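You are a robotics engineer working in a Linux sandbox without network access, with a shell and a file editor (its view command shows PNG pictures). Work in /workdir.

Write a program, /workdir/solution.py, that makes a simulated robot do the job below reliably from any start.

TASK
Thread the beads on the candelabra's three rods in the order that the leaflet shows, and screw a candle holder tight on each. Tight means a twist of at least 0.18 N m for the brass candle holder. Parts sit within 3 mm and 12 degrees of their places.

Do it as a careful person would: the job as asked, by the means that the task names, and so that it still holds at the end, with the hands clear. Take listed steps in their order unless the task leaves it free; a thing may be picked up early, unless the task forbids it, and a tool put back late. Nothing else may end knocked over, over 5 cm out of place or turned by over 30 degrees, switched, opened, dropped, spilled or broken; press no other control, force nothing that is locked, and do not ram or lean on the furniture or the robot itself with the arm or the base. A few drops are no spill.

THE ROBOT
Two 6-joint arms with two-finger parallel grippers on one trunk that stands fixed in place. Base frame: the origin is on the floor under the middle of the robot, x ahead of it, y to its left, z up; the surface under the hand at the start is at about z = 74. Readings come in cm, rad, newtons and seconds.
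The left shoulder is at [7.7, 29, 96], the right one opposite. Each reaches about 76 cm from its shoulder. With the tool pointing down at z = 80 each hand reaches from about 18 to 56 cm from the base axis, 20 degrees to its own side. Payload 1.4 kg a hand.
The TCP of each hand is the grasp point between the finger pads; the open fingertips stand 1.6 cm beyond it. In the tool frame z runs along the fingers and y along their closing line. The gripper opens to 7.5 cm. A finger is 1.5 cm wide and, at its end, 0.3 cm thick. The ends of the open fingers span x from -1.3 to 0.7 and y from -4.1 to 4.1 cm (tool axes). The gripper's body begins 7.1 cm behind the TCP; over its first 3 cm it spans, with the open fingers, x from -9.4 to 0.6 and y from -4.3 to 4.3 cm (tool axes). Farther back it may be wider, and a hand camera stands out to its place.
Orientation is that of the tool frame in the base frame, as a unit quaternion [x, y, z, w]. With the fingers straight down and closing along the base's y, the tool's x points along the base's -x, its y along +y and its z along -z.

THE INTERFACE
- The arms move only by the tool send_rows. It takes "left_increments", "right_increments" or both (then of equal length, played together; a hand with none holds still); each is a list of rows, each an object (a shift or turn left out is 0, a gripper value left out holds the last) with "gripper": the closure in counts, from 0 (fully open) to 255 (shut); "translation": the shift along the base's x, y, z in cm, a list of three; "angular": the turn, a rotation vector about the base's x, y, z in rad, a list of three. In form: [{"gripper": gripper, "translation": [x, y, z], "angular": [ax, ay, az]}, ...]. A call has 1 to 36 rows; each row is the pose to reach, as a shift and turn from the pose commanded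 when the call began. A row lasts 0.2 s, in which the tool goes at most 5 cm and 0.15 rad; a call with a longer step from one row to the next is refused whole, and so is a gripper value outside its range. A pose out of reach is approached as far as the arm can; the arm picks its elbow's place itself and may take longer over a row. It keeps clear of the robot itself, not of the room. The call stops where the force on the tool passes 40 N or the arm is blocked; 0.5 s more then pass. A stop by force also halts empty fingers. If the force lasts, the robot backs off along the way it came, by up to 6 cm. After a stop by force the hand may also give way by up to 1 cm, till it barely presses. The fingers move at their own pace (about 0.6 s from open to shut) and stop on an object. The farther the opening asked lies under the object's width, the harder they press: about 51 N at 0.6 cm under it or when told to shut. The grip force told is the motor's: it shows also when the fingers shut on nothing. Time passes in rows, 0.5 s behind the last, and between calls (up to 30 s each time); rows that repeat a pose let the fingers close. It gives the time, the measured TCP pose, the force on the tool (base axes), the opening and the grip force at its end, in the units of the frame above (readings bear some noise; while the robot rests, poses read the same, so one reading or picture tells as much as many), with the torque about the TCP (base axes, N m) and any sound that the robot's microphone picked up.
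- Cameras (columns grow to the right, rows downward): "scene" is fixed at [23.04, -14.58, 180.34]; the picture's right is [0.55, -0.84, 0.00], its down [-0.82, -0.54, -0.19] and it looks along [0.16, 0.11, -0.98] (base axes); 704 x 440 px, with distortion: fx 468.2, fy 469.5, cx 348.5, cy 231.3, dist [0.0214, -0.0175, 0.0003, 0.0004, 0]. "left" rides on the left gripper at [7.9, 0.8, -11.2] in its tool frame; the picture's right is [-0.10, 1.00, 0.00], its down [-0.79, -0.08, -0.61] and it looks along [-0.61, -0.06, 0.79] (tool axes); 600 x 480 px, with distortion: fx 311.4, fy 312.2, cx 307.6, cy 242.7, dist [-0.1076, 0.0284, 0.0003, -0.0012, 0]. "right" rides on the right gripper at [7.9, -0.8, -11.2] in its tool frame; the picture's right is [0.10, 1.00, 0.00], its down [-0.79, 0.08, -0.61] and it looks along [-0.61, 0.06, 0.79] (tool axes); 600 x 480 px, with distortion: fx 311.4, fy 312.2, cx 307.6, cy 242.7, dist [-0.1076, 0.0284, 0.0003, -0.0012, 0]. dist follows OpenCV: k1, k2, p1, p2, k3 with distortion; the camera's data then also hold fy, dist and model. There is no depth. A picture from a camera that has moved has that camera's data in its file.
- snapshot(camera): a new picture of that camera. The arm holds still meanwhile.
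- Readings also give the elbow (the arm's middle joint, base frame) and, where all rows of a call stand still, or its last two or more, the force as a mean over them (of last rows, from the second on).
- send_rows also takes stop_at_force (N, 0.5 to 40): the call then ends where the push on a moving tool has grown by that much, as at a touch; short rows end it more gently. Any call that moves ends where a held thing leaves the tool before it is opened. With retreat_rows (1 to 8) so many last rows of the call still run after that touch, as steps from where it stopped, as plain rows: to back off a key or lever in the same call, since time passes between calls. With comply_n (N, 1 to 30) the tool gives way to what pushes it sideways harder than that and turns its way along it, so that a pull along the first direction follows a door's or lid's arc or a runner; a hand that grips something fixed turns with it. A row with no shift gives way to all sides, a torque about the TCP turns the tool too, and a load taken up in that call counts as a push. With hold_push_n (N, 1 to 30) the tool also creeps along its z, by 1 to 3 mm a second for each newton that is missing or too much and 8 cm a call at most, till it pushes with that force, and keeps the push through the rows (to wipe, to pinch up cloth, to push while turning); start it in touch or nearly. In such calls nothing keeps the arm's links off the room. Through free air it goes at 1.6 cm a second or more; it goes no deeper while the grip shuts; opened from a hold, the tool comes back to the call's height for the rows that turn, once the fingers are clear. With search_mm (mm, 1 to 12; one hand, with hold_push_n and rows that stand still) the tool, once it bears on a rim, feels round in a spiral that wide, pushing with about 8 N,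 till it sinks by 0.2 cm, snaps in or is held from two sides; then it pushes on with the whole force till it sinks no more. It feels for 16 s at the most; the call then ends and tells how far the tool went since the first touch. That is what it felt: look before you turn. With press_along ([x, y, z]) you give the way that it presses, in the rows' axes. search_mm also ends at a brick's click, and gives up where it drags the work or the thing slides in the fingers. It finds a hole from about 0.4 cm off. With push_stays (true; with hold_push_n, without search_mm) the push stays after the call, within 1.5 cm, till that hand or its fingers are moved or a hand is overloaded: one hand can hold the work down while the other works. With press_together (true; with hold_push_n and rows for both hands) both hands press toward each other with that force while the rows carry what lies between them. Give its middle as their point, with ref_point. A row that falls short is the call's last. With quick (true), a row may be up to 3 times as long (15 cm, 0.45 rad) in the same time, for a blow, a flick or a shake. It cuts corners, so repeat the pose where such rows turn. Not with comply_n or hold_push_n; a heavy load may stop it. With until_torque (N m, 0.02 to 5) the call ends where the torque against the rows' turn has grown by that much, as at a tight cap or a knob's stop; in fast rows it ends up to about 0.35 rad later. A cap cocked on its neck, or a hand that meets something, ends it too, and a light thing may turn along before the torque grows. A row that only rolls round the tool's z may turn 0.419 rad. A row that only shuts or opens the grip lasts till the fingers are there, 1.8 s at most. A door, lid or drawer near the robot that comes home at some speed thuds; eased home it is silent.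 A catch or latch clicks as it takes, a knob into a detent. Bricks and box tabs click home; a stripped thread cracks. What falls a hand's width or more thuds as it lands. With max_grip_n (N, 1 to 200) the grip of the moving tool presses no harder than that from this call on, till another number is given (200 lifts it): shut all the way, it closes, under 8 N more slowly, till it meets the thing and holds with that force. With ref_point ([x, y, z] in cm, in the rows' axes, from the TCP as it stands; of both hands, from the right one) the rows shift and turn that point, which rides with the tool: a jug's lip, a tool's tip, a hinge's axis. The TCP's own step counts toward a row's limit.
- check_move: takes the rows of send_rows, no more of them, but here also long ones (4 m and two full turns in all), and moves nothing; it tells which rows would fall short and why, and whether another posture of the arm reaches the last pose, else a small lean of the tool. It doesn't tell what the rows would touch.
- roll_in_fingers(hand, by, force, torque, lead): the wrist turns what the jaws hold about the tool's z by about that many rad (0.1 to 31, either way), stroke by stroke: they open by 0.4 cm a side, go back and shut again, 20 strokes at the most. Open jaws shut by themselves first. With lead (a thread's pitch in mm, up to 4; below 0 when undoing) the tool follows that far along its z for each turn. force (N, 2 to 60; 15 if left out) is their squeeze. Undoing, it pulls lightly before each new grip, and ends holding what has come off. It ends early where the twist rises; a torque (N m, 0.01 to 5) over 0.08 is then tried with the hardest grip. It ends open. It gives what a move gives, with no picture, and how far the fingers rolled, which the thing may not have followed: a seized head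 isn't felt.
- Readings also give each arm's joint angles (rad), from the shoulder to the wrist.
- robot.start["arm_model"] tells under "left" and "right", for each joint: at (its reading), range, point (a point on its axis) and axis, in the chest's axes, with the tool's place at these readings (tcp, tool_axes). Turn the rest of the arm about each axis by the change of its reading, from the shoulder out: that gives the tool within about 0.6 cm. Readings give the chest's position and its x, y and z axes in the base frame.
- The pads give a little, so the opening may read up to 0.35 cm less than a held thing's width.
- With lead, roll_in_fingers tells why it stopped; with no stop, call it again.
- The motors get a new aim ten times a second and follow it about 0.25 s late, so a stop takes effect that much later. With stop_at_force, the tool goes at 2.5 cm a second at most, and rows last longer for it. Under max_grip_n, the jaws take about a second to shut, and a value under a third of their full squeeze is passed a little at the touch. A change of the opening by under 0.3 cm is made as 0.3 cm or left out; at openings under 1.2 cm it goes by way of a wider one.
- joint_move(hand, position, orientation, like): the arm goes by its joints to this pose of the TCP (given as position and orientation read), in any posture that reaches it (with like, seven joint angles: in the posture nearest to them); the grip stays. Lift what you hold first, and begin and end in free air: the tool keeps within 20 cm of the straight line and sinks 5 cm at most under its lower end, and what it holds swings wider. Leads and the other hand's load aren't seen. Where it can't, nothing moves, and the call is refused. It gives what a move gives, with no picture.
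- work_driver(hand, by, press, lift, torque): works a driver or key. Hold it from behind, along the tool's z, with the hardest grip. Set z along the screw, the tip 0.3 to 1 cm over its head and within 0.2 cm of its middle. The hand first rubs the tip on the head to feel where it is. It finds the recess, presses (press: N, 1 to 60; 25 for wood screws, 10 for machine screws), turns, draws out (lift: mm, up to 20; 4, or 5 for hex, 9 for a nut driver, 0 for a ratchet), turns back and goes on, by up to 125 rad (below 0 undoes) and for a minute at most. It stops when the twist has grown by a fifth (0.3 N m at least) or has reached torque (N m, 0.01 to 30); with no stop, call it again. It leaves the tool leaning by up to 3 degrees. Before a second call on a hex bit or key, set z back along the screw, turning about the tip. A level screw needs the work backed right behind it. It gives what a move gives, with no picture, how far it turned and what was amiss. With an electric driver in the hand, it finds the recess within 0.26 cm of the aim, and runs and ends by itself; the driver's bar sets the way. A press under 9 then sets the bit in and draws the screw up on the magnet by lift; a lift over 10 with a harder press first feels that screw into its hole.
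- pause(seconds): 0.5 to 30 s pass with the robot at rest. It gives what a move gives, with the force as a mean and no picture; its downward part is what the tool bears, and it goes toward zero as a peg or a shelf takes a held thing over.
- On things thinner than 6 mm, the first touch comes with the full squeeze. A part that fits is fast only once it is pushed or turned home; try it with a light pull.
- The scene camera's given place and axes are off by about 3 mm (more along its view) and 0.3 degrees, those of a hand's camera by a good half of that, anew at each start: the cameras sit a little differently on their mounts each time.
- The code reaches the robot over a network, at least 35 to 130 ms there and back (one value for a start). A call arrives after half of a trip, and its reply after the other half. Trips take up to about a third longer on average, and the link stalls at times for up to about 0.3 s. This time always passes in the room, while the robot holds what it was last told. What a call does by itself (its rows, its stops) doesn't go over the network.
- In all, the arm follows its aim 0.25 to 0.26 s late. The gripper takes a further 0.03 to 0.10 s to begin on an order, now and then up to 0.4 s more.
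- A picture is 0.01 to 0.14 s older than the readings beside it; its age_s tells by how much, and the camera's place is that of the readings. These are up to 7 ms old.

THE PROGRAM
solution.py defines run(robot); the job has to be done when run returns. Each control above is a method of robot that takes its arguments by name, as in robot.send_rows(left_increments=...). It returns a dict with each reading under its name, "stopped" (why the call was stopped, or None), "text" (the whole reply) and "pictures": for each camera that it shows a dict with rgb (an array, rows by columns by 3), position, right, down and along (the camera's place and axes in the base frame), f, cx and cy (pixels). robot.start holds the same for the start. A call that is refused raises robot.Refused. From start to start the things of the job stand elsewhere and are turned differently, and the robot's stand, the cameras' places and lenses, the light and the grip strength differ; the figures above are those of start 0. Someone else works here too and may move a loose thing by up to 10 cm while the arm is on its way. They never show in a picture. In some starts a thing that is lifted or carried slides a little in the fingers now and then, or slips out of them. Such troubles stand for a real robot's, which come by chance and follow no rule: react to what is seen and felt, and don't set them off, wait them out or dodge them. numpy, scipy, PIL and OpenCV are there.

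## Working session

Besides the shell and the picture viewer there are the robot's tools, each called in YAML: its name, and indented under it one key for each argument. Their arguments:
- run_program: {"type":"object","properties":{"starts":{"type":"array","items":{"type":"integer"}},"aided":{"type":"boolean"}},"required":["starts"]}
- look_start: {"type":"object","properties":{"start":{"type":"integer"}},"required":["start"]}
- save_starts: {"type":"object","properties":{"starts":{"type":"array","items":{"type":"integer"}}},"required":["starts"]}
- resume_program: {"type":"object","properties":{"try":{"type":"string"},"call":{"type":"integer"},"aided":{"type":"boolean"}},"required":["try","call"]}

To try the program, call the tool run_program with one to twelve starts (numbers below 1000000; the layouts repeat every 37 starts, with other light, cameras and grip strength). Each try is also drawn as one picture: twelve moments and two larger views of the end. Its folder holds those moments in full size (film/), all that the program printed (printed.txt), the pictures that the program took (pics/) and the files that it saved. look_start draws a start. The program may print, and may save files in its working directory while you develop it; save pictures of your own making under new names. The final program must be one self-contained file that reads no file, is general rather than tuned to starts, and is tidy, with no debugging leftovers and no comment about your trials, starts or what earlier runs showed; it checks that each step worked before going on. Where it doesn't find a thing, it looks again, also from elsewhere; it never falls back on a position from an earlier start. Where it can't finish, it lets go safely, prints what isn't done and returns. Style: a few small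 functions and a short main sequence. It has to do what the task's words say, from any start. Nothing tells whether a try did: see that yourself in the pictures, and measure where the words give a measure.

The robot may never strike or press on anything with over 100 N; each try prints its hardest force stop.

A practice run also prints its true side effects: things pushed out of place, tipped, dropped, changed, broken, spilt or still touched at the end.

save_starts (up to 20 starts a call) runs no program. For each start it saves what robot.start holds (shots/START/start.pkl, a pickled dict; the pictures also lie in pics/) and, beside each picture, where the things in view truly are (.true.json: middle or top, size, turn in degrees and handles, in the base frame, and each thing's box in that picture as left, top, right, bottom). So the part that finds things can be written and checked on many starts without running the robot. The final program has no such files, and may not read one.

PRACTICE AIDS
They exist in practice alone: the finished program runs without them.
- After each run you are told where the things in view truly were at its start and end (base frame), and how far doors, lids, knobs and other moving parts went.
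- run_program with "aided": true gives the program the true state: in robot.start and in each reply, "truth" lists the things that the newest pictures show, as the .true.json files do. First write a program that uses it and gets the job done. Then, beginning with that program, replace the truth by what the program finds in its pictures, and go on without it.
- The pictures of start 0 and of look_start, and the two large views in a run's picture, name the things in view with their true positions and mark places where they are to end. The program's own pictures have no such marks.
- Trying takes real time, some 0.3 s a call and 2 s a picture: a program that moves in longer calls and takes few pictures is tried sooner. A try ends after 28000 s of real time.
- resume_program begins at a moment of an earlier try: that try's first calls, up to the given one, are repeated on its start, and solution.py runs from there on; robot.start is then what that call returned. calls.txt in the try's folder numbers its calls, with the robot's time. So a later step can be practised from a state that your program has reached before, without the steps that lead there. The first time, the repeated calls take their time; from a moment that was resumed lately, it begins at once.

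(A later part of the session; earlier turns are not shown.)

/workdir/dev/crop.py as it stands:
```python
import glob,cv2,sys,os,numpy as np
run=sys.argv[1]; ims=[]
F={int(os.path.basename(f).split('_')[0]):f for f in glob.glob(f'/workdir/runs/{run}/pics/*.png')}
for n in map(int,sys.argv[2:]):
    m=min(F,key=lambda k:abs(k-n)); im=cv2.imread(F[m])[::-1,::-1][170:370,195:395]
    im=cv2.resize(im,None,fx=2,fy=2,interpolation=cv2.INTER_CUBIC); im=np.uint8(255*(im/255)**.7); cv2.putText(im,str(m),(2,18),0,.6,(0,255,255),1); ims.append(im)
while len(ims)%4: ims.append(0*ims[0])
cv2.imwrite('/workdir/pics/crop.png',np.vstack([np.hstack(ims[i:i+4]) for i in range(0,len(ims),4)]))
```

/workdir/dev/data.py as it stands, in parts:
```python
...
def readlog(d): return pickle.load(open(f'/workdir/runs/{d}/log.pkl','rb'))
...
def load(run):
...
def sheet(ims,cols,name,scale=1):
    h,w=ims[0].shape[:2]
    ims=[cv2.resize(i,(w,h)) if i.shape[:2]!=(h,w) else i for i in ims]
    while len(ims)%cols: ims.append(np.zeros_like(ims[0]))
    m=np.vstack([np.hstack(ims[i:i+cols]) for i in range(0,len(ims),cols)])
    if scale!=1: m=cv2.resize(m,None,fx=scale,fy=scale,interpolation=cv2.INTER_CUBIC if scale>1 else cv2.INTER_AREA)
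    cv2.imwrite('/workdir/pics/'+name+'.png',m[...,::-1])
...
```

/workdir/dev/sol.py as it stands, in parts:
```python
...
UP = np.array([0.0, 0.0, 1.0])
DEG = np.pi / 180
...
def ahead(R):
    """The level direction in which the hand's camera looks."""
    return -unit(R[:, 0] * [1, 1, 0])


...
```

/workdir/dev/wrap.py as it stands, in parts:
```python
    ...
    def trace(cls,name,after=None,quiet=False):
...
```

```bash
cd /workdir/dev && cat > t30.py <<'EOF'
from data import *
run,a,b=sys.argv[1],int(sys.argv[2]),int(sys.argv[3])
L=readlog(run)
for e in L[a:b]:
    r=e['r']; h='left' if 'left_increments' in e['kw'] or e['kw'].get('camera')=='left' else 'right'
    kw={k:v for k,v in e['kw'].items() if 'incre' not in k}
    print(e['n'],e['name'],kw,len(e['kw'].get(h+'_increments',[])),r.get(h+'_position'),r.get(h+'_ft_force'),r.get(h+'_wrist_torque'),r.get(h+'_gripper_width'),r.get('stopped'),r.get('heard'))
    for t in r.get('truth') or []:
        if 'holder' in t['name'] and (t['centre'][2]>80 or len(sys.argv)>4): print('      ',t['name'],np.round(t['centre'],2),t.get('yaw'),t.get('tilt'))
EOF
python3 t30.py 032_start67 716 750; python3 t30.py 032_start67 745 800 x | grep holder | sort | uniq -c; python3 crop.py 032_start67 709 719 724 727 737 744 746 748
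```

```text
716 send_rows {} 1 [49.28, 12.68, 92.41] [-2.2, 0.7, 3.5] [0.04, 0.13, 0.02] 2.5 None None
717 send_rows {} 1 [49.32, 12.73, 92.39] [-4.1, 1.9, 3.3] [-0.01, 0.12, 0.03] 2.5 None None
718 send_rows {} 1 [49.3, 12.63, 92.38] [-3.4, 1.0, 5.4] [0.0, 0.2, 0.02] 2.5 None None
719 snapshot {'camera': 'left'} 0 None None None None None None
720 send_rows {} 20 [49.84, 13.59, 91.94] [-7.7, 0.0, 1.1] [0.07, -0.03, 0.1] 2.5 None None
721 send_rows {} 2 [50.3, 13.23, 92.66] [1.1, -0.4, -2.0] [0.03, 0.03, 0.02] 2.5 None None
722 send_rows {} 15 [49.17, 12.86, 94.69] [-6.1, 4.9, -2.6] [0.0, -0.02, -0.07] 2.5 None None
723 send_rows {} 2 [49.0, 13.03, 93.63] [3.7, -3.5, 0.7] [0.03, 0.08, 0.02] 2.5 None None
724 snapshot {'camera': 'left'} 0 None None None None None None
725 send_rows {} 1 [49.11, 12.76, 93.45] [5.4, -2.5, 1.3] [0.07, 0.06, 0.04] 2.5 None None
726 send_rows {} 1 [49.11, 12.69, 93.32] [0.4, 0.9, -0.2] [-0.01, 0.06, 0.0] 2.5 None None
727 snapshot {'camera': 'left'} 0 None None None None None None
728 send_rows {} 1 [49.05, 12.58, 92.8] [5.8, -3.0, 0.7] [0.06, 0.07, -0.01] 2.5 None None
729 send_rows {} 1 [49.2, 12.55, 92.71] [-1.6, 0.9, -0.4] [0.04, 0.02, 0.0] 2.5 None None
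730 send_rows {} 1 [49.18, 12.59, 92.52] [-0.2, 0.0, -0.5] [0.0, 0.03, 0.04] 2.5 None None
731 send_rows {} 1 [49.19, 12.6, 92.51] [3.2, -2.6, 3.8] [-0.04, 0.13, 0.01] 2.5 None None
732 send_rows {} 1 [49.14, 12.5, 92.5] [4.3, -1.7, 4.6] [-0.04, 0.19, -0.04] 2.5 None None
733 send_rows {} 1 [49.16, 12.59, 92.51] [4.0, -2.8, 4.9] [-0.04, 0.25, 0.01] 2.5 None None
734 send_rows {} 1 [49.15, 12.53, 92.48] [-2.9, 2.7, 2.6] [-0.11, 0.07, -0.01] 2.5 None None
735 send_rows {} 1 [49.17, 12.59, 92.45] [-0.2, 0.3, 4.6] [-0.12, 0.08, 0.03] 2.5 None None
736 send_rows {} 1 [49.16, 12.55, 92.44] [-0.8, -0.4, 5.4] [-0.15, 0.08, -0.02] 2.5 None None
737 snapshot {'camera': 'left'} 0 None None None None None None
738 send_rows {} 20 [49.77, 13.62, 92.02] [-4.0, 0.6, 2.9] [0.06, -0.04, 0.05] 2.5 None None
739 send_rows {} 2 [49.92, 13.42, 92.32] [0.6, -0.1, -2.3] [0.06, 0.06, 0.02] 2.5 None None
740 send_rows {} 1 [49.74, 13.7, 92.18] [5.0, -0.6, 0.5] [0.01, 0.07, 0.01] 2.5 None None
741 send_rows {} 1 [49.7, 13.72, 92.25] [-1.3, 0.0, -0.3] [-0.03, -0.01, 0.02] 3.81 None thud
742 send_rows {} 3 [49.27, 14.86, 95.65] [-1.1, -0.7, -2.2] [0.01, -0.02, 0.02] 3.81 None None
743 send_rows {} 1 [49.26, 13.89, 96.56] [4.5, -0.1, 1.5] [0.01, 0.0, -0.01] 3.81 None None
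744 snapshot {'camera': 'left'} 0 None None None None None None
745 send_rows {} 2 [48.41, 18.38, 98.78] [9.0, -1.3, 2.7] [0.1, 0.09, 0.07] 3.81 None None
746 snapshot {'camera': 'left'} 0 None None None None None None
747 send_rows {} 5 [48.23, 14.64, 98.73] [4.4, -1.3, 1.3] [-0.06, 0.06, -0.04] 3.81 None None
748 snapshot {'camera': 'left'} 0 None None None None None None
749 send_rows {} 1 [48.14, 14.69, 98.7] [3.2, -0.5, 0.8] [0.02, 0.04, 0.05] 3.81 None None
```

View /workdir/pics/crop.png

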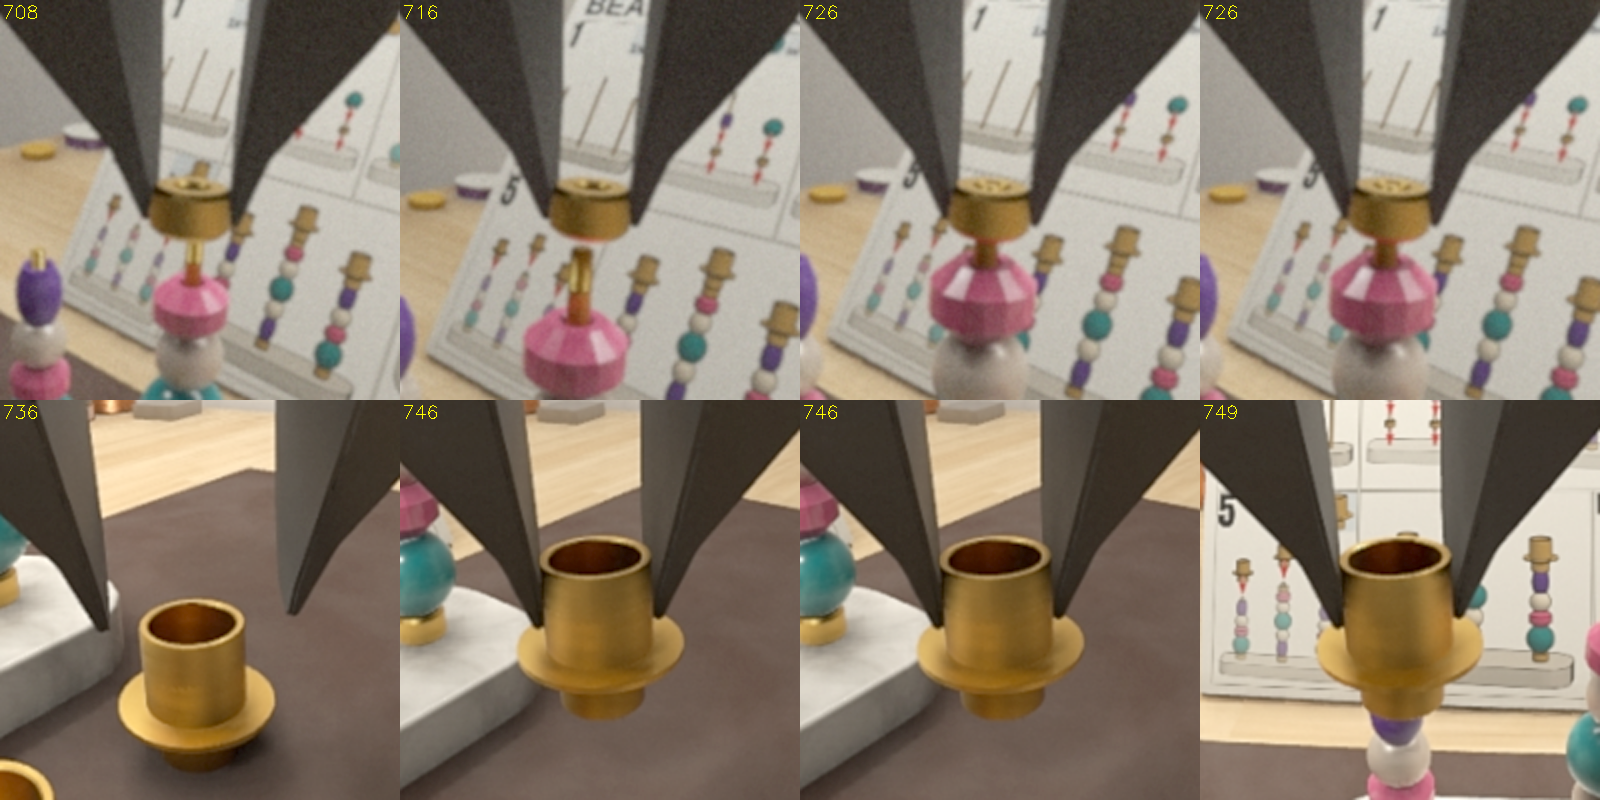

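View /workdir/runs/032_start67/film.png

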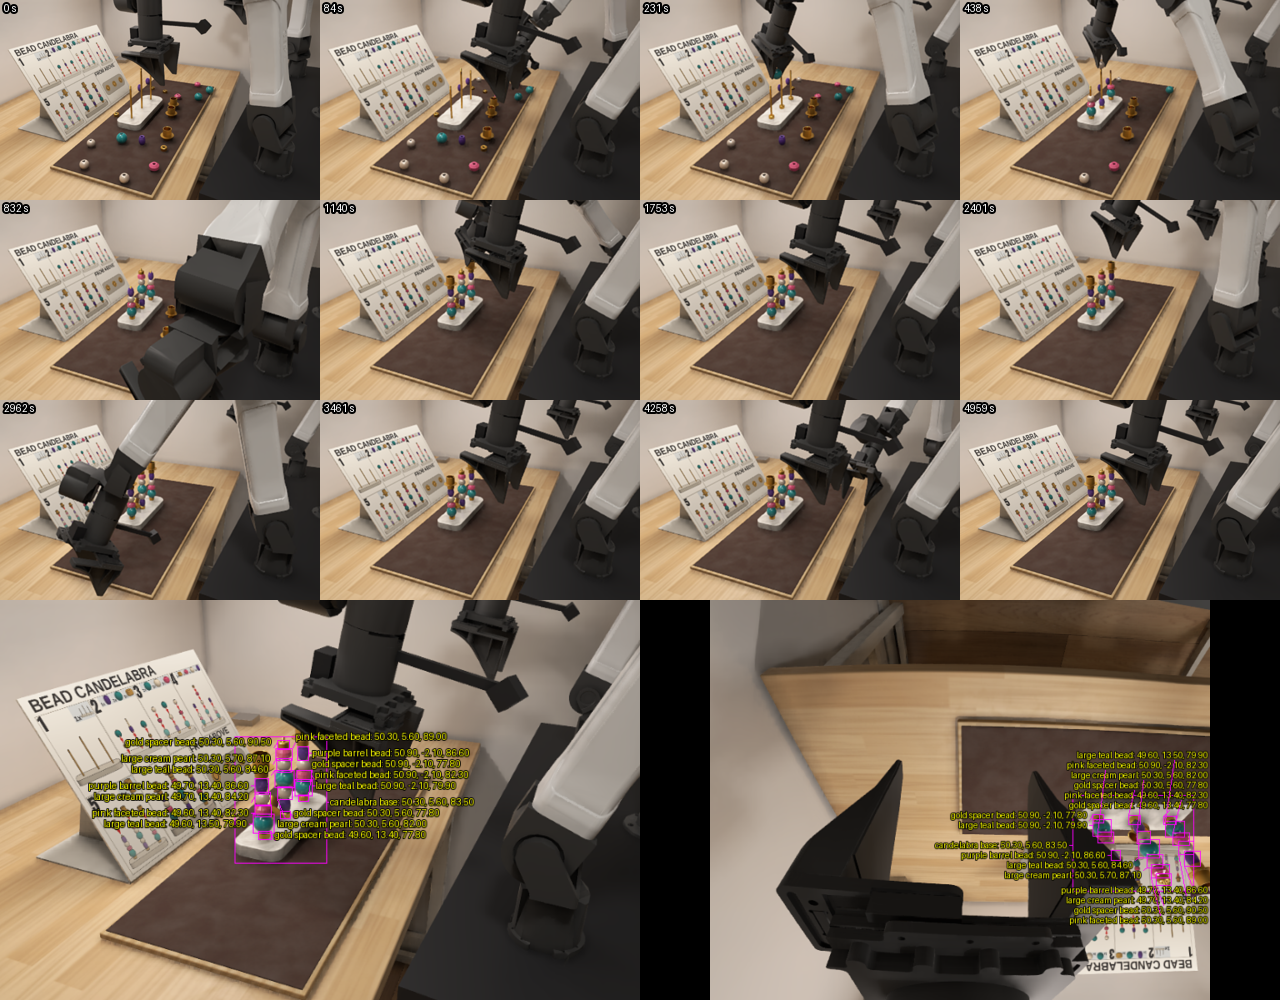

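```bash
cd /workdir/dev && cat > t31.py <<'EOF'
from data import *
run=sys.argv[1]; arms,V,L=load(run); ims=[]
for n in map(int,sys.argv[2:]):
    v=min(V,key=lambda v:abs(v.n-n)); im=cv2.imread(v.file)[::-1,::-1,::-1][190:390,195:395]
    im=cv2.resize(im,None,fx=2,fy=2,interpolation=cv2.INTER_CUBIC); im=np.uint8(255*(im/255)**.7); cv2.putText(im,str(v.n),(2,18),0,.6,(0,255,255),1); ims.append(im); print(v.n,v.file)
sheet(ims,4,'crop')
EOF
python3 t31.py 032_start67 709 719 724 727 737 744 822 831; grep -n "stock" ../runs/032_start67/trace.txt | cut -c1-200 | head -30
```

```text
709 /workdir/runs/032_start67/pics/758_left.png
719 /workdir/runs/032_start67/pics/768_left.png
724 /workdir/runs/032_start67/pics/773_left.png
727 /workdir/runs/032_start67/pics/776_left.png
737 /workdir/runs/032_start67/pics/786_left.png
744 /workdir/runs/032_start67/pics/794_left.png
822 /workdir/runs/032_start67/pics/874_left.png
831 /workdir/runs/032_start67/pics/883_left.png
2:  68  stock [3, 4, 3, 3, 4, 3] stand [50.5  5.5 77.1] 6.0
421: 805    stock [0, 0, 1, 0, 0, 2] stand [50.5  5.5 77.1] 6.7 purp@[65.64 15.55 75.01]/82
561:1152    stock [0, 0, 0, 0, 1, 0] stand [50.   5.5 77.1] 4.9 gold@[56.19 11.47 76.09]/82
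564:1202    stock [0, 0, 0, 0, 1, 0] stand [50.   6.  77.1] 5.6 gold@[56.53 10.8  76.05]/90
570:1252    stock [0, 0, 0, 0, 1, 0] stand [50.   6.  77.1] 5.6 gold@[56.77 10.89 76.09]/82
573:1302    stock [0, 0, 0, 0, 0, 0] stand [50.   6.  77.1] 5.6
579:1352    stock [0, 0, 0, 0, 1, 0] stand [50.5  5.5 77.1] 4.9 gold@[56.55 10.92 76.05]/90
582:1402    stock [0, 0, 0, 0, 0, 0] stand [50.   6.  77.1] 5.6
588:1452    stock [0, 0, 0, 0, 1, 0] stand [50.5  5.5 77.1] 4.9
591:1502    stock [0, 0, 0, 0, 1, 0] stand [50.   5.5 77.1] 4.9 gold@[55.81 11.46 76.05]/90
597:1552    stock [0, 0, 0, 0, 1, 0] stand [50.   5.5 77.1] 4.9 gold@[56.54 10.99 76.09]/82
600:1602    stock [0, 0, 0, 0, 1, 0] stand [50.   6.  77.1] 5.6 gold@[56.58 10.97 76.05]/90
606:1652    stock [0, 0, 0, 0, 1, 0] stand [50.   6.  77.1] 4.9 gold@[56.31 10.98 76.09]/82
609:1702    stock [0, 0, 0, 0, 0, 0] stand [50.   5.5 77.1] 4.9
615:1752    stock [0, 0, 0, 0, 1, 0] stand [50.   5.5 77.1] 4.9 gold@[56.42 10.91 76.05]/90
618:1802    stock [0, 0, 0, 0, 0, 0] stand [50.   5.5 77.1] 4.9
624:1852    stock [0, 0, 0, 0, 0, 0] stand [50.   5.5 77.1] 4.9
627:1902    stock [0, 0, 0, 0, 0, 0] stand [50.   5.5 77.1] 4.9
633:1952    stock [0, 0, 0, 0, 1, 0] stand [50.   6.  77.1] 4.9 gold@[56.44 11.08 76.09]/82
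636:2002    stock [0, 0, 0, 0, 0, 0] stand [50.   5.5 77.1] 4.9
642:2052    stock [0, 0, 0, 0, 0, 0] stand [50.   5.5 77.1] 4.9
645:2102    stock [0, 0, 0, 0, 1, 0] stand [50.5  5.5 77.1] 4.9 gold@[56.55 11.03 76.05]/90
651:2152    stock [0, 0, 0, 0, 1, 0] stand [50.   6.  77.1] 5.6 gold@[56.55 11.   76.05]/90
654:2202    stock [0, 0, 0, 0, 2, 0] stand [50.   6.  77.1] 4.9 gold@[56.65 11.27 76.09]/82
660:2252    stock [0, 0, 0, 0, 1, 0] stand [50.   5.5 77.1] 4.9 gold@[56.48 10.97 76.05]/90
663:2302    stock [0, 0, 0, 0, 1, 0] stand [50.   5.5 77.1] 4.9 gold@[56.42 11.1  76.05]/90
669:2352    stock [0, 0, 0, 0, 0, 0] stand [50.5  5.5 77.1] 4.9
672:2402    stock [0, 0, 0, 0, 0, 0] stand [50.   5.5 77.1] 4.9
678:2453    stock [0, 0, 0, 0, 1, 0] stand [50.   5.5 77.1] 6.4 gold@[56.62 10.89 76.05]/90
681:2503    stock [0, 0, 0, 0, 0, 0] stand [50.   6.  77.1] 5.6
```

View /workdir/pics/crop.png

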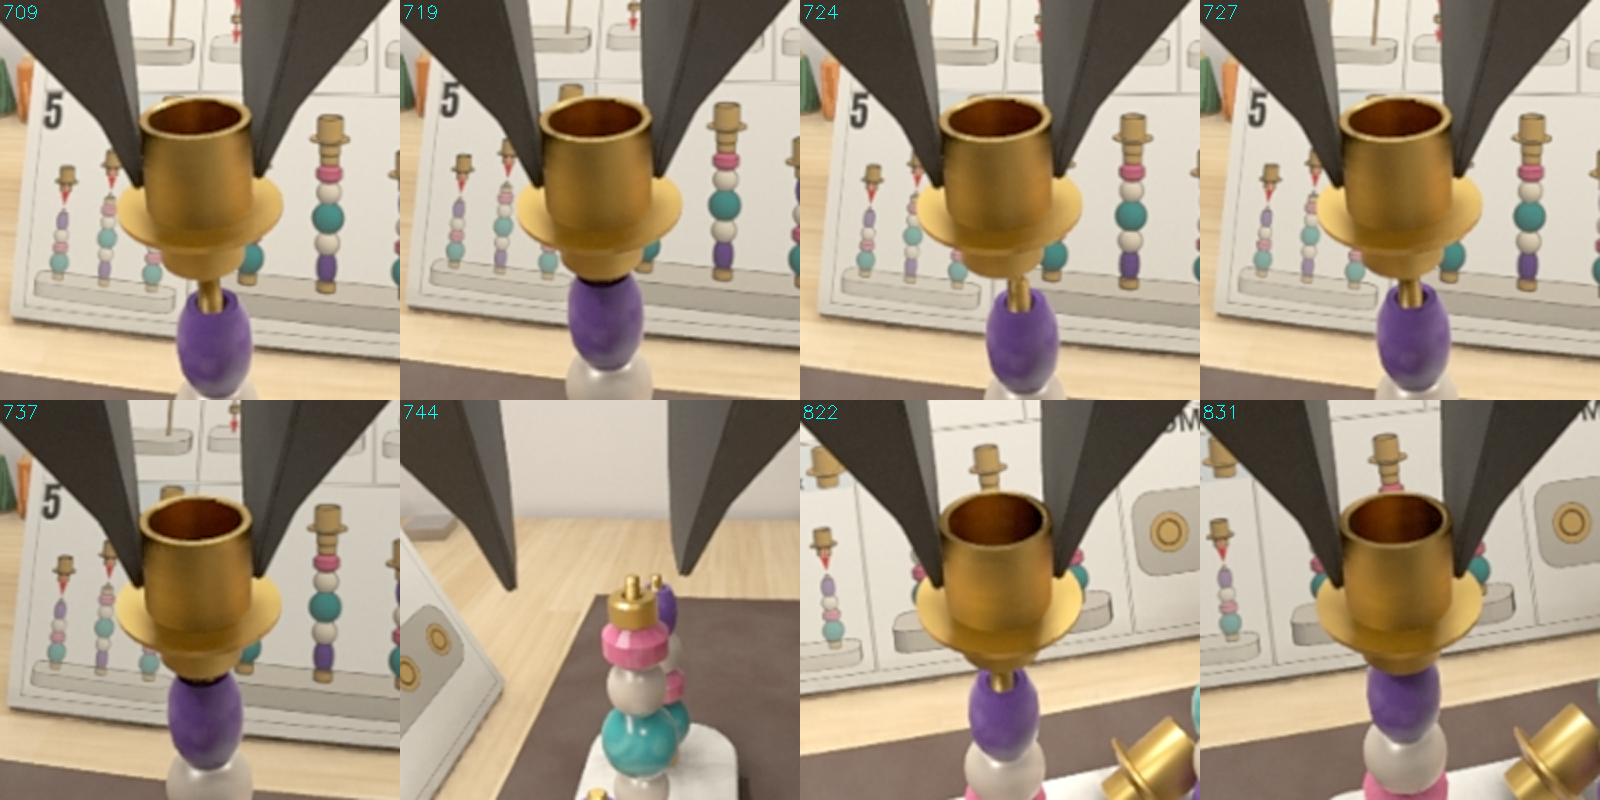

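```bash
cd /workdir/dev && cat src/e_arm.py
```

```text
# ---------------------------------------------------------------- driving an arm

class Arm:
    """One arm, driven by its true joint angles.

    Its errors are six joint offsets, the TCP's shift in a plain posture, the shoulder's tilt and the
    camera's shift on its mount.
    """

    def __init__(self, robot, hand):
        self.robot, self.hand, self.wood, self.held = robot, hand, None, None
        self.linkage = Linkage([6.0, 30.0 * SIDE[hand], 96.0])
        self.parked = self.linkage.joints(np.array([24, 30.0 * SIDE[hand], 99]), tool(0, 0.2))
        self.set_errors(USUAL_ERRORS[0])
        self.read(robot.start)
        self.aim = self.reading

    def set_errors(self, errors):
        self.errors, self.shift = errors, np.zeros(3)
        self.shift = errors[6:9] + self.linkage.pose(PLAIN_POSTURE)[0] - self.linkage.pose(self.corrected(PLAIN_POSTURE))[0]

    @property
    def q(self):
        return self.corrected(self.reading)

    @property
    def pose(self):
        return self.linkage.pose(self.q)

    def corrected(self, reading):
        """The true joint angles at a reading. Near full stretch the joints make only a part of the tilt and shift."""
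        q = reading + self.errors[:6] + sag(reading + self.errors[:6])
        (p, R), tilt = self.linkage.pose(q), self.errors[9:12] / 1000
        nearby = p + np.cross(tilt, p - self.linkage.shoulder) + self.shift / 1000, rotation(tilt) @ R
        change = 1000 * (self.linkage.joints(*nearby) - q)
        return q + change / np.maximum(abs(change).max(-1, keepdims=True) / 0.14, 1)

    def reading_at(self, q):
        reading = np.array(q)
        for _ in range(10):
            reading += 0.8 * (q - self.corrected(reading))
        return reading

    @property
    def mount(self):
        place, turn = CAMERA_MOUNT[self.hand]
        return place + self.errors[12:], rotation(turn)

    def camera(self, q):
        (p, R), (place, axes) = self.linkage.pose(q), self.mount
        return p + apply(R, place), R @ axes

    def tip_lines(self):
        place, axes = self.mount
        return unit(FINGERTIPS - place) @ axes

    def read(self, reply):
        R = Rotation.from_quat(reply[self.hand + "_orientation"]).as_matrix()
        self.reading = self.linkage.joints(np.array(reply[self.hand + "_position"]), R)
        self.opening, self.squeeze = reply[self.hand + "_gripper_width"], reply[self.hand + "_grasp_force"]
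        self.reply = reply

    def view(self):
        return View(self, self.robot.snapshot(camera=self.hand)["pictures"][self.hand])

    def send(self, postures, opening=None, **options):
        """Command true postures, one to a row if the step allows. Tells whether a torque stop ended the move."""
        aims = self.reading_at(postures)
        aims = np.vstack([postures_between(a, b, 4.8, 0.145) for a, b in zip([self.aim, *aims], aims)])
        for begin in range(0, len(aims), 36):
            batch = aims[begin:begin + 36]
            (p0, R0), (p, R) = self.linkage.pose(self.aim), self.linkage.pose(batch)
            rows = [{"translation": shift.tolist(), "angular": turn.tolist()}
                    for shift, turn in zip(p - p0, Rotation.from_matrix(R @ R0.T).as_rotvec())]
            if opening is not None:
                rows[0]["gripper"] = int(round(255 * (1 - np.clip(opening / 7.5, 0, 1))))
            try:
                self.read(self.robot.send_rows(**{self.hand + "_increments": rows}, **options))
            except self.robot.Refused as refusal:
                raise Trouble(f"a move of the {self.hand} arm was refused: {refusal}") from None
            stopped = self.reply["stopped"] or next((key for key in self.reply if "out of reach" in key), None)
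            self.aim = self.reading if stopped else batch[-1]
            if stopped and "until_torque" in options and "torque" in stopped:
                return True
            if stopped:
                raise Trouble(f"the {self.hand} arm stopped: {stopped}")
        return False

    def go(self, stops, step=3.5, **options):
        stops = [self.corrected(self.aim)] + list(stops)
        self.send(np.vstack([postures_between(a, b, step) for a, b in zip(stops, stops[1:])]), **options)

    def joints(self, p, R):
        q = self.linkage.joints(p, R)
        if joint_room(q).min() < -0.08:
            raise Trouble(f"a pose is out of the {self.hand} arm's reach")
        return q

    def slide(self, p, R, step=1.5):
        """Go straight to a pose; the command keeps the lead that friction and load now ask of it."""
        start = self.pose[0]
        way = self.joints(np.linspace(start, p, int(norm(p - start) / 2) + 2)[1:], R)
        self.go(way + self.corrected(self.aim) - self.q, step)

    def settle(self, p, R, within=0.12, tries=4):
        for _ in range(tries):
            if norm(self.pose[0] - p) > within:
                self.slide(p, R)

    def withdraw(self):
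        p, R = self.pose
        self.slide(p + 4 * way_out(R), R)

    def feel_down(self, p, R, depth):
        """Sink in short steps to a depth under p, or until the tool presses lightly. Tells how deep it got."""
        for _ in range(int((self.pose[0][2] - p[2] + depth + 1.8) / 0.3)):
            if p[2] - self.pose[0][2] < depth:
                self.slide(np.r_[p[:2], self.pose[0][2] - 0.3], R)
        return p[2] - self.pose[0][2]

    def swing(self, pivot, p, R, angles, push=0.0, **options):
        """Turn a pose about the upright through a pivot, one angle to a row, pushing down with a force."""
        turns = about(2, angles)
        q = self.joints(pivot + apply(turns, p - pivot), turns @ R)
        levers = (self.linkage.pose(q[:, None] + 1e-4 * np.eye(6))[0] - self.linkage.pose(q[:, None])[0])[..., 2] / 1e-4
        return self.send(q - push * levers / JOINT_STIFFNESS, **options)

    def grip(self, opening):
        self.send([self.corrected(self.aim)] * (1 if opening else 2), opening)

    def balls(self, opening=None):
        """The hand as balls, with the part that it holds."""
        balls = hand_balls(self.hand, opening or self.opening)
        return np.vstack([balls, [*self.held.p, self.held.kind.bulk]]) if self.held else balls
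```

```bash
cd /workdir/dev && cat > t32.py <<'EOF'
from data import *
np.set_printoptions(precision=2,suppress=True,linewidth=220,sign=' ',floatmode='fixed')
for pat in sys.argv[1:]:
  for d in sorted(glob.glob('/workdir/runs/%s*'%pat)):
    run=os.path.basename(d); L=readlog(run); F=pickle.load(open(d+'/fits.pkl','rb')); head=''
    for line in open(d+'/trace.txt'):
        w=line.split()
        if len(w)>1 and w[1]=='start_holder': head=' '.join(w[2:])
        if len(w)>1 and w[1]=='pull':
            n=int(w[0]); h='left' if 'left_increments' in L[n-1]['kw'] else 'right'
            g=lambda i,k:np.array(L[i]['r'][h+'_'+k])
            f=[x for x in F if x['n']<=n and x['hand']][-1]; s=[x for x in F if x['n']<=n and x['name']=='stand'][-1]
            p,R=f['pose']; ax=R@f['R'][:,2]; rel=ax-s['R'][:,2]
            a=ahead(R); side=np.cross(UP,a)
            i=n-4 if L[n-3]['name']=='snapshot' else n-3
            print(run[4:],n,'%-18s'%head,'rise %.2f'%(g(n-1,'position')-g(n-2,'position'))[2],'drop %.2f'%(g(i,'position')-g(n-2,'position'))[2],'tilt',np.array([rel@a,rel@side])/DEG,'held',f['p'],'F0',g(i,'ft_force').round(),'F1',g(n-2,'ft_force').round())
EOF
python3 t32.py 032 031 | sed 's/\.00//g'
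```

```text
start39 793 l 0 h14/l34 1.57   rise 0.11 drop 0.32 tilt [-0.68 -0.17] held [ 0.67 -0.03  1.84] F0 [-1  0  6] F1 [-2  0  2]
start39 917 r 2 h67/l28 1.57   rise 0.14 drop 0.01 tilt [-1.46 -0.11] held [ 0.40  0.03  1.95] F0 [ 2  1  1] F1 [-4 -4  1]
start39 1052 l 1 h7/l43 1.57    rise 0.16 drop 0.49 tilt [-1.38 -0.05] held [ 0.54 -0.02  1.76] F0 [-4  4 -0] F1 [-4  1  0]
start41 713 l 0 h29/l29 1.57   rise 0.06 drop 0.25 tilt [-1.84 -0.33] held [ 0.41 -0.03  1.81] F0 [-0  0  1] F1 [-9  0  0]
start41 836 l 2 h14/l28 1.57   rise 0.12 drop 0.25 tilt [-1.42  0.55] held [ 0.41 -0.02  1.81] F0 [-2  1  0] F1 [-5  2  1]
start41 959 l 1 h22/l28 1.57   rise 0.08 drop 0.22 tilt [-1.85  0.20] held [ 0.61 -0.03  1.88] F0 [-7  6 -2] F1 [ 1  1  2]
start42 741 l 0 h14/l34 1.57   rise 0.14 drop -0.13 tilt [-1.55  0.19] held [ 0.62 -0.03  1.86] F0 [-1  0  6] F1 [-3 -1  1]
start42 863 r 2 h75/l29 1.57   rise 0.08 drop 0.07 tilt [-0.96  0.02] held [ 0.51  0.04  1.66] F0 [-4 -3 -0] F1 [-2 -4  1]
start42 996 l 1 h7/l39 1.57    rise 0.12 drop -0.16 tilt [-0.16  0.04] held [ 0.57 -0.03  1.77] F0 [-2  2  3] F1 [ 7 -4  6]
start43 933 l 0 h14/l45 1.57   rise 1.15 drop 0.47 tilt [-3.59 -0.09] held [ 0.69 -0.03  1.62] F0 [ 1 -1  5] F1 [-4  1  2]
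start43 950 l 0 h14/l45 1.57   rise 0.20 drop 0.51 tilt [-2.95  0.06] held [ 0.66 -0.03  1.80] F0 [ 1 -2  3] F1 [-6  0  1]
start43 1087 r 2 h67/l40 1.57   rise 0.09 drop -0.14 tilt [-0.25 -0.14] held [ 0.79  0.02  1.71] F0 [-5 -2  3] F1 [-7 -6  0]
start43 1299 r 1 h75/l45 1.57   rise 0.63 drop -0.17 tilt [-3.80 -0.85] held [ 0.76  0.02  1.59] F0 [ 1 -1  7] F1 [ 3  1  2]
start43 1334 r 1 h75/l45 1.57   rise 0.12 drop -0.12 tilt [-2.15  0.02] held [ 0.71  0.02  1.76] F0 [-5 -2  2] F1 [-2 -2  0]
start45 741 l 0 h14/l34 1.57   rise 0.30 drop 0.39 tilt [-4.70  0.61] held [ 0.62 -0.02  1.74] F0 [-0  0  1] F1 [-5  2  2]
start45 862 l 2 h0/l18 1.57    rise 0.08 drop 0.32 tilt [-2.26 -0.06] held [-0 -0.02  2.15] F0 [-2  3 -2] F1 [-8  4 -1]
start45 986 r 1 h82/l37 1.57   rise 0.15 drop 0.24 tilt [-0.82  0.45] held [ 0.34  0.04  1.95] F0 [ 2  2  1] F1 [-2 -5  0]
start46 723 r 0 h67/l39 1.57   rise 0.15 drop 0.07 tilt [-0.95  0.65] held [ 0.30  0.05  1.67] F0 [ 1  0  4] F1 [-4 -5  1]
start46 855 r 2 h52/l27 1.57   rise 0.11 drop 0.06 tilt [-0.69  0.25] held [ 0.37  0.03  1.96] F0 [-0 -0  4] F1 [ 8  1  5]
start46 981 r 1 h59/l34 1.57   rise 0.18 drop 0.07 tilt [ 0.86  0.11] held [ 0.51  0.04  1.87] F0 [-4 -1  1] F1 [-2 -2  2]
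start47 705 l 0 h22/l29 1.57   rise 0.13 drop -0.06 tilt [-1.62 -0.08] held [ 0.53 -0.01  1.74] F0 [-3  1  3] F1 [ 3 -2  2]
start47 824 r 2 h82/l33 1.57   rise 0.15 drop 0.34 tilt [-0.87 -0.10] held [ 0.52  0.03  1.92] F0 [-0 -1 -2] F1 [-2 -4  0]
start47 952 l 1 h14/l29 1.57   rise 0.19 drop -0.08 tilt [ 0.19 -0.01] held [ 0.52 -0.02  1.68] F0 [ 1 -1  4] F1 [-3  0  1]
start48 830 l 0 h7/l34 1.57    rise 0.19 drop 0.24 tilt [-1.03 -0.16] held [ 0.98 -0  1.79] F0 [-0 -1  6] F1 [-6  3  1]
start48 957 r 2 h67/l28 1.57   rise 0.18 drop 0.20 tilt [-1.33 -0.25] held [ 0.34  0.03  1.89] F0 [-0  1  3] F1 [ 1 -1  2]
start48 1102 r 1 h75/l31 1.57   rise 0.19 drop 0.30 tilt [ 0.04 -0.06] held [ 0.53  0.02  1.72] F0 [-5 -2 -2] F1 [-6 -6 -0]
start49 712 l 0 h14/l40 1.57   rise 0.23 drop 0.01 tilt [-1.47 -0.42] held [ 0.72 -0.03  1.77] F0 [ 2 -2  5] F1 [-4  2  2]
start49 913 r 2 h45/l40 1.31   rise 0.18 drop -0.16 tilt [-2.04  0.21] held [ 0.66  0.06  1.85] F0 [-2 -1  3] F1 [-7 -5  0]
start49 1103 r 1 h75/l40 1.57   rise 0.22 drop -0.19 tilt [-0  0.21] held [ 0.71  0.04  1.76] F0 [-6 -2  1] F1 [-7 -6  0]
start50 720 l 0 h7/l34 1.57    rise 0.13 drop -0.04 tilt [-1.60 -0.18] held [ 0.46 -0.03  1.83] F0 [ 1 -4  6] F1 [-1 -1  3]
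start50 847 r 2 h67/l23 1.57   rise 0.14 drop 0.14 tilt [-1.19  0.05] held [ 0.15  0.03  1.92] F0 [ 0  0  2] F1 [-4 -2  0]
start50 1106 l 1 h0/l41 1.57    rise 0.22 drop 0.09 tilt [-0.29  0.03] held [ 0.55 -0.03  1.66] F0 [ 2 -6  2] F1 [-10   6   0]
start53 782 l 0 h14/l34 1.57   rise 0.18 drop 0.37 tilt [-1.17  0] held [ 0.46 -0.04  1.92] F0 [ 1 -1  0] F1 [-4  1  1]
start53 927 r 2 h67/l26 1.57   rise 0.09 drop 0.06 tilt [-0.86  0.24] held [ 0.26  0.03  1.86] F0 [ 0 -0  3] F1 [-4 -4  1]
start53 1055 r 1 h75/l39 1.57   rise 0.12 drop 0.01 tilt [ 0.20  0.08] held [ 0.52  0.02  1.77] F0 [-0 -2  5] F1 [-2 -2  2]
start67 722 l 0 h22/l34 1.57   rise 0.72 drop 0.44 tilt [-3.60 -0.62] held [ 0.39 -0.03  1.92] F0 [-3  1  5] F1 [-8  0  1]
start67 740 l 0 h22/l34 1.57   rise 0.30 drop 0.42 tilt [-5.52 -0.70] held [ 0.38 -0.03  1.95] F0 [-1 -0  5] F1 [-4  1  3]
start67 834 l 0 h0/l23 1.31    rise 0.10 drop 0.17 tilt [-1.18  0.11] held [ 0.38 -0.03  1.79] F0 [ 1 -1  6] F1 [ 8 -2  6]
start67 980 r 2 h75/l43 1.57   rise 0.18 drop 0.01 tilt [-0.78  0.09] held [ 0.63  0.04  1.81] F0 [ 0  2  0] F1 [-7 -8  0]Traceback (most recent call last):
  File "/workdir/dev/t32.py", line 12, in <module>
    f=[x for x in F if x['n']<=n and x['hand']][-1]; s=[x for x in F if x['n']<=n and x['name']=='stand'][-1]
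      ~~~~~~~~~~~~~~~~~~~~~~~~~~~~~~~~~~~~~~~~~^^^^
IndexError: list index out of range
```

```bash
cd /workdir/dev && cat src/d_fit.py && grep -n "def level_axes" -A8 sol.py && grep -n "^NUDGES" sol.py
```

```text
# ---------------------------------------------------------------- fitting outlines to pictures

class Outline:
    """The rim of a convex piece as a camera sees it."""

    def __init__(self, view, points, colour):
        self.eye, self.colour = view.p, colour
        self.axes = axes_along(unit(points.mean(0) - view.p))
        hull = cv2.convexHull(np.float32(self.flat(points)), returnPoints=False)[:, 0]
        corners = points[np.r_[hull, hull[0]]]
        self.corners = self.flat(corners)
        lengths = np.r_[0, np.cumsum(norm(np.diff(self.corners, axis=0)))]
        stations = np.arange(1, lengths[-1], 2.5)
        self.points, ahead = (np.transpose([np.interp(s, lengths, c) for c in corners.T]) for s in (stations, stations + 0.5))
        self.normals = unit(view.project(ahead) - view.project(self.points)) @ [[0, -1], [1, 0]]

    def flat(self, points):
        local = (points - self.eye) @ self.axes
        return 310 * local[:, :2] / np.maximum(local[:, 2:], 0.01)

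    def covers(self, points, margin=2.0):
        normals = unit(np.diff(self.corners, axis=0)) @ [[0, -1], [1, 0]]
        return (self.flat(points) @ normals.T - (self.corners[:-1] * normals).sum(1)).max(1) < margin


def edge_profiles(view, colour, pixels, normals, reach):
    """In half-pixel steps along each normal: the picture's slope, and its clearness as that colour's rim."""
    places = pixels[:, None] + np.arange(-reach - 2.5, reach + 2.6, 0.5)[:, None] * normals[:, None]
    slope = norm(gaussian_filter1d(sample(view.rgb, places), 1.4, axis=1, order=1))[:, 5:-5] / np.exp(view.arm.wood[1])
    like = sample(view.like(colour), places) / 255
    return slope, slope / 0.025 * np.clip(0.3 + like[:, :-10] - 0.7 * like[:, 10:], 0.03, 1)


def nearest_edges(slope, clearness):
    """The offset in pixels of the likeliest edge in each profile, and how clear it is: 0 to 1."""
    before, at, after = slope[:, :-2], slope[:, 1:-1], slope[:, 2:]
    steps = (np.arange(at.shape[1]) - at.shape[1] // 2) / 2
    clearness = clearness[:, 1:-1] * (at >= before) * (at > after)
    best = np.arange(len(at)), (np.sqrt(clearness) * (1.6 - abs(steps) / steps[-1])).argmax(1)
    offsets = steps + np.clip(0.25 * (after - before) / np.maximum(2 * at - before - after, 1e-6), -0.25, 0.25)
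    return offsets[best], np.minimum(clearness[best], 1)


def common_shift(normals, clearness):
    """The shift in the picture that puts most of an outline on edges, as offsets along its normals."""
    reach = clearness.shape[1] // 4
    shifts = np.mgrid[-reach:reach + 1, -reach:reach + 1].reshape(2, -1).T
    offsets = shifts[norm(shifts) <= reach] @ normals.T
    votes = np.sqrt(np.minimum(clearness, 3))[np.arange(len(normals)), np.int32(2 * (offsets + reach) + 0.5)].sum(1)
    return offsets[(votes * (1 - 0.15 * (offsets ** 2).max(1) / reach ** 2)).argmax()], np.ones(len(normals))


class Body:
    """Convex pieces, as (points, colour), at a pose p, R with the covariance of its shift and turn."""

    def __init__(self, pieces, p, R, spread):
        self.pieces, self.p, self.R = pieces, np.array(p, float), R
        self.cov = np.diag(np.square(spread))

    def doubt(self, shift, turn):
        """Allow for a further shift and turn of unknown direction."""
        self.cov = self.cov + np.diag(np.r_[shift * np.ones(3), turn * np.ones(3)] ** 2)

    def outlines(self, view):
        return [Outline(view, self.p + points @ self.R.T, colour) for points, colour in self.pieces]

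    def rim(self, view, reach, hiding):
        """Points and normals of the outline in plain sight, and the edge profiles across them."""
        outlines, found = self.outlines(view), []
        for outline in outlines:
            free = view.shows(outline.points)
            for other in outlines + list(hiding):
                if other is not outline and other.colour != "marble":
                    free &= ~other.covers(outline.points)
            if free.any():
                points, normals = outline.points[free], outline.normals[free]
                found.append((points, normals, *edge_profiles(view, outline.colour, view.project(points), normals, reach)))
        return [np.concatenate(column) for column in zip(*found)]

    def fit(self, view, least, search=12, hiding=()):
        """Take the pose that a picture shows, and tell what share of the outline then lies on clear edges.

        Under the least share the pose stays as it was, and the answer is 0.
        """
        near, far = copy.copy(self), copy.copy(self)
        best, share = near, near.draw_to_edges(view, 4, hiding)
        if share < 0.8:
            best, share = max((best, share), (far, far.draw_to_edges(view, search, hiding) - 0.05), key=itemgetter(1))
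        if share < least:
            return 0.0
        self.p, self.R, self.cov = best.p, best.R, best.cov
        return share

    def draw_to_edges(self, view, search, hiding):
        before, moved = np.linalg.inv(self.cov), np.zeros(6)
        for stage, reach in enumerate((search, 5, 3, 2.5)):
            found = self.rim(view, reach, hiding)
            if not found or len(found[0]) < 10:
                return 0.0
            points, normals, slope, clearness = found
            offsets, clearness = nearest_edges(slope, clearness) if stage else common_shift(normals, clearness)
            pull = ((view.project(points + 0.01 * np.eye(3)[:, None]) - view.project(points)) * normals).sum(-1).T / 0.01
            J, step = np.c_[pull, np.cross(points - self.p, pull)], np.zeros(6)
            for width in np.geomspace(reach, reach / 3, 5):
                weights = clearness / (1 + ((offsets - J @ step) / width) ** 2) ** 2
                knowledge = before + J.T * weights @ J
                step = np.linalg.solve(knowledge, J.T @ (weights * offsets) - before @ moved)
            moved += step
            self.p, self.R = self.p + step[:3], rotation(step[3:]) @ self.R
        self.cov = np.linalg.inv(knowledge)
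        return np.mean(clearness * (abs(offsets - J @ step) < 1))


class Part(Body):
    def __init__(self, kind, p, axis):
        super().__init__([(piece, kind.colour) for piece in kind.pieces], p, axes_along(axis), [0.25] * 3 + [0.04] * 3)
        self.kind = kind

    @property
    def axis(self):
        return self.R[:, 2]

    @property
    def upright(self):
        return self.kind.tilt(self.axis) < 14 * DEG

    def moved(self, p, R):
        """The part in other axes, or carried to another pose."""
        part, turn = copy.copy(self), np.kron(np.eye(2), R)
        part.p, part.R, part.cov = p + R @ self.p, R @ self.R, turn @ self.cov @ turn.T
        return part

    def centre_in_fingers(self):
        """In the tool's axes: the pads hold a part midway between them, and square to them."""
        if abs(self.axis[1]) < 0.7 and self.kind not in (TEAL, PEARL):
            self.R = axes_along(unit(self.axis * [1, 0, 1]))
        free = np.array([1, 0, 1, 1, 1, 1])
        self.p, self.cov = self.p * free[:3], self.cov * np.outer(free, free) + np.diag(1 - free) * 0.03 ** 2

    def hole_contrast(self, view):
        """For each of the AXES: how much darker the picture is where a bead's hole would be than round it."""
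        facing = AXES @ unit(view.p - self.p)
        ends = AXES * np.sign(facing)[:, None]
        rings = apply(axes_along(ends)[:, None], np.vstack([0.2 * COMPASS[::2], 0.56 * COMPASS[::2]]))
        levels = np.log(sample(view.rgb, view.project((self.p + self.kind.top * ends)[:, None] + rings)).sum(-1) + 20)
        contrast = np.percentile(levels[:, 8:], 25, axis=1) - levels[:, :8].mean(1)
        return np.clip(contrast, -0.3, 0.7) * (abs(facing) > 0.25) * (self.kind is not HOLDER)


def examine(seen, group, place, level):
    """The part that a group of blobs shows, and how well its outline agrees with the pictures."""
    kind = seen.kind_of(group)
    group = sorted(group, key=lambda blob: norm(seen.views[seen.view[blob]].p - place))[:6]
    views = [seen.views[i] for i in seen.view[group]]
    eyes = np.array([view.p for view in views])
    weights = 1 / np.maximum(norm(eyes - place), 20)
    matches, middles = map(np.array, zip(*[seen.shape_match(blob, place) for blob in group]))

    def fitted(index):
        guesses = [Part(kind, middle, AXES[index]) for middle in middles[:, index]]
        return np.median([guess.draw_to_edges(view, 7, ()) for guess, view in zip(guesses, views)]), guesses

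    agreement, guesses = fitted((weights @ matches).argmax())
    axis = AXES[(weights @ (matches + [3 * guess.hole_contrast(view) for guess, view in zip(guesses, views)])).argmax()]
    if agreement < 0.7 and fitted(0)[0] > agreement + 0.08:
        (agreement, guesses), axis = fitted(0), UP
    axis = UP if kind.tilt(axis) < 19 * DEG else axis
    rays = unit([guess.p for guess in guesses] - eyes)
    place = meeting_points(eyes, rays, np.zeros(len(rays), int), level + kind.reach(-axis[2]), 2e-3)[0]
    place[2] = level + kind.reach(-axis[2])
    return Part(kind, place, axis), agreement
1259:def level_axes(held):
1260-    """For each of the HEADINGS, the tool's axes with which a held part stands upright."""
1261-    axis = upward(held.kind, held.axis)
1262-    R = tool(0, lean_for(axis))
1263-    return about(2, HEADINGS) @ axes_along(R @ axis).T @ R
1264-
1265-
1266-def best_stroke(costs):
1267-    """Cost, index of the first heading and angle of the best clockwise stroke, from the costs of the HEADINGS."""
1254:NUDGES = [0, -0.18, 0.18, 0, -0.38, 0.38]  # along the line of sight, where the camera judges a place worst
```

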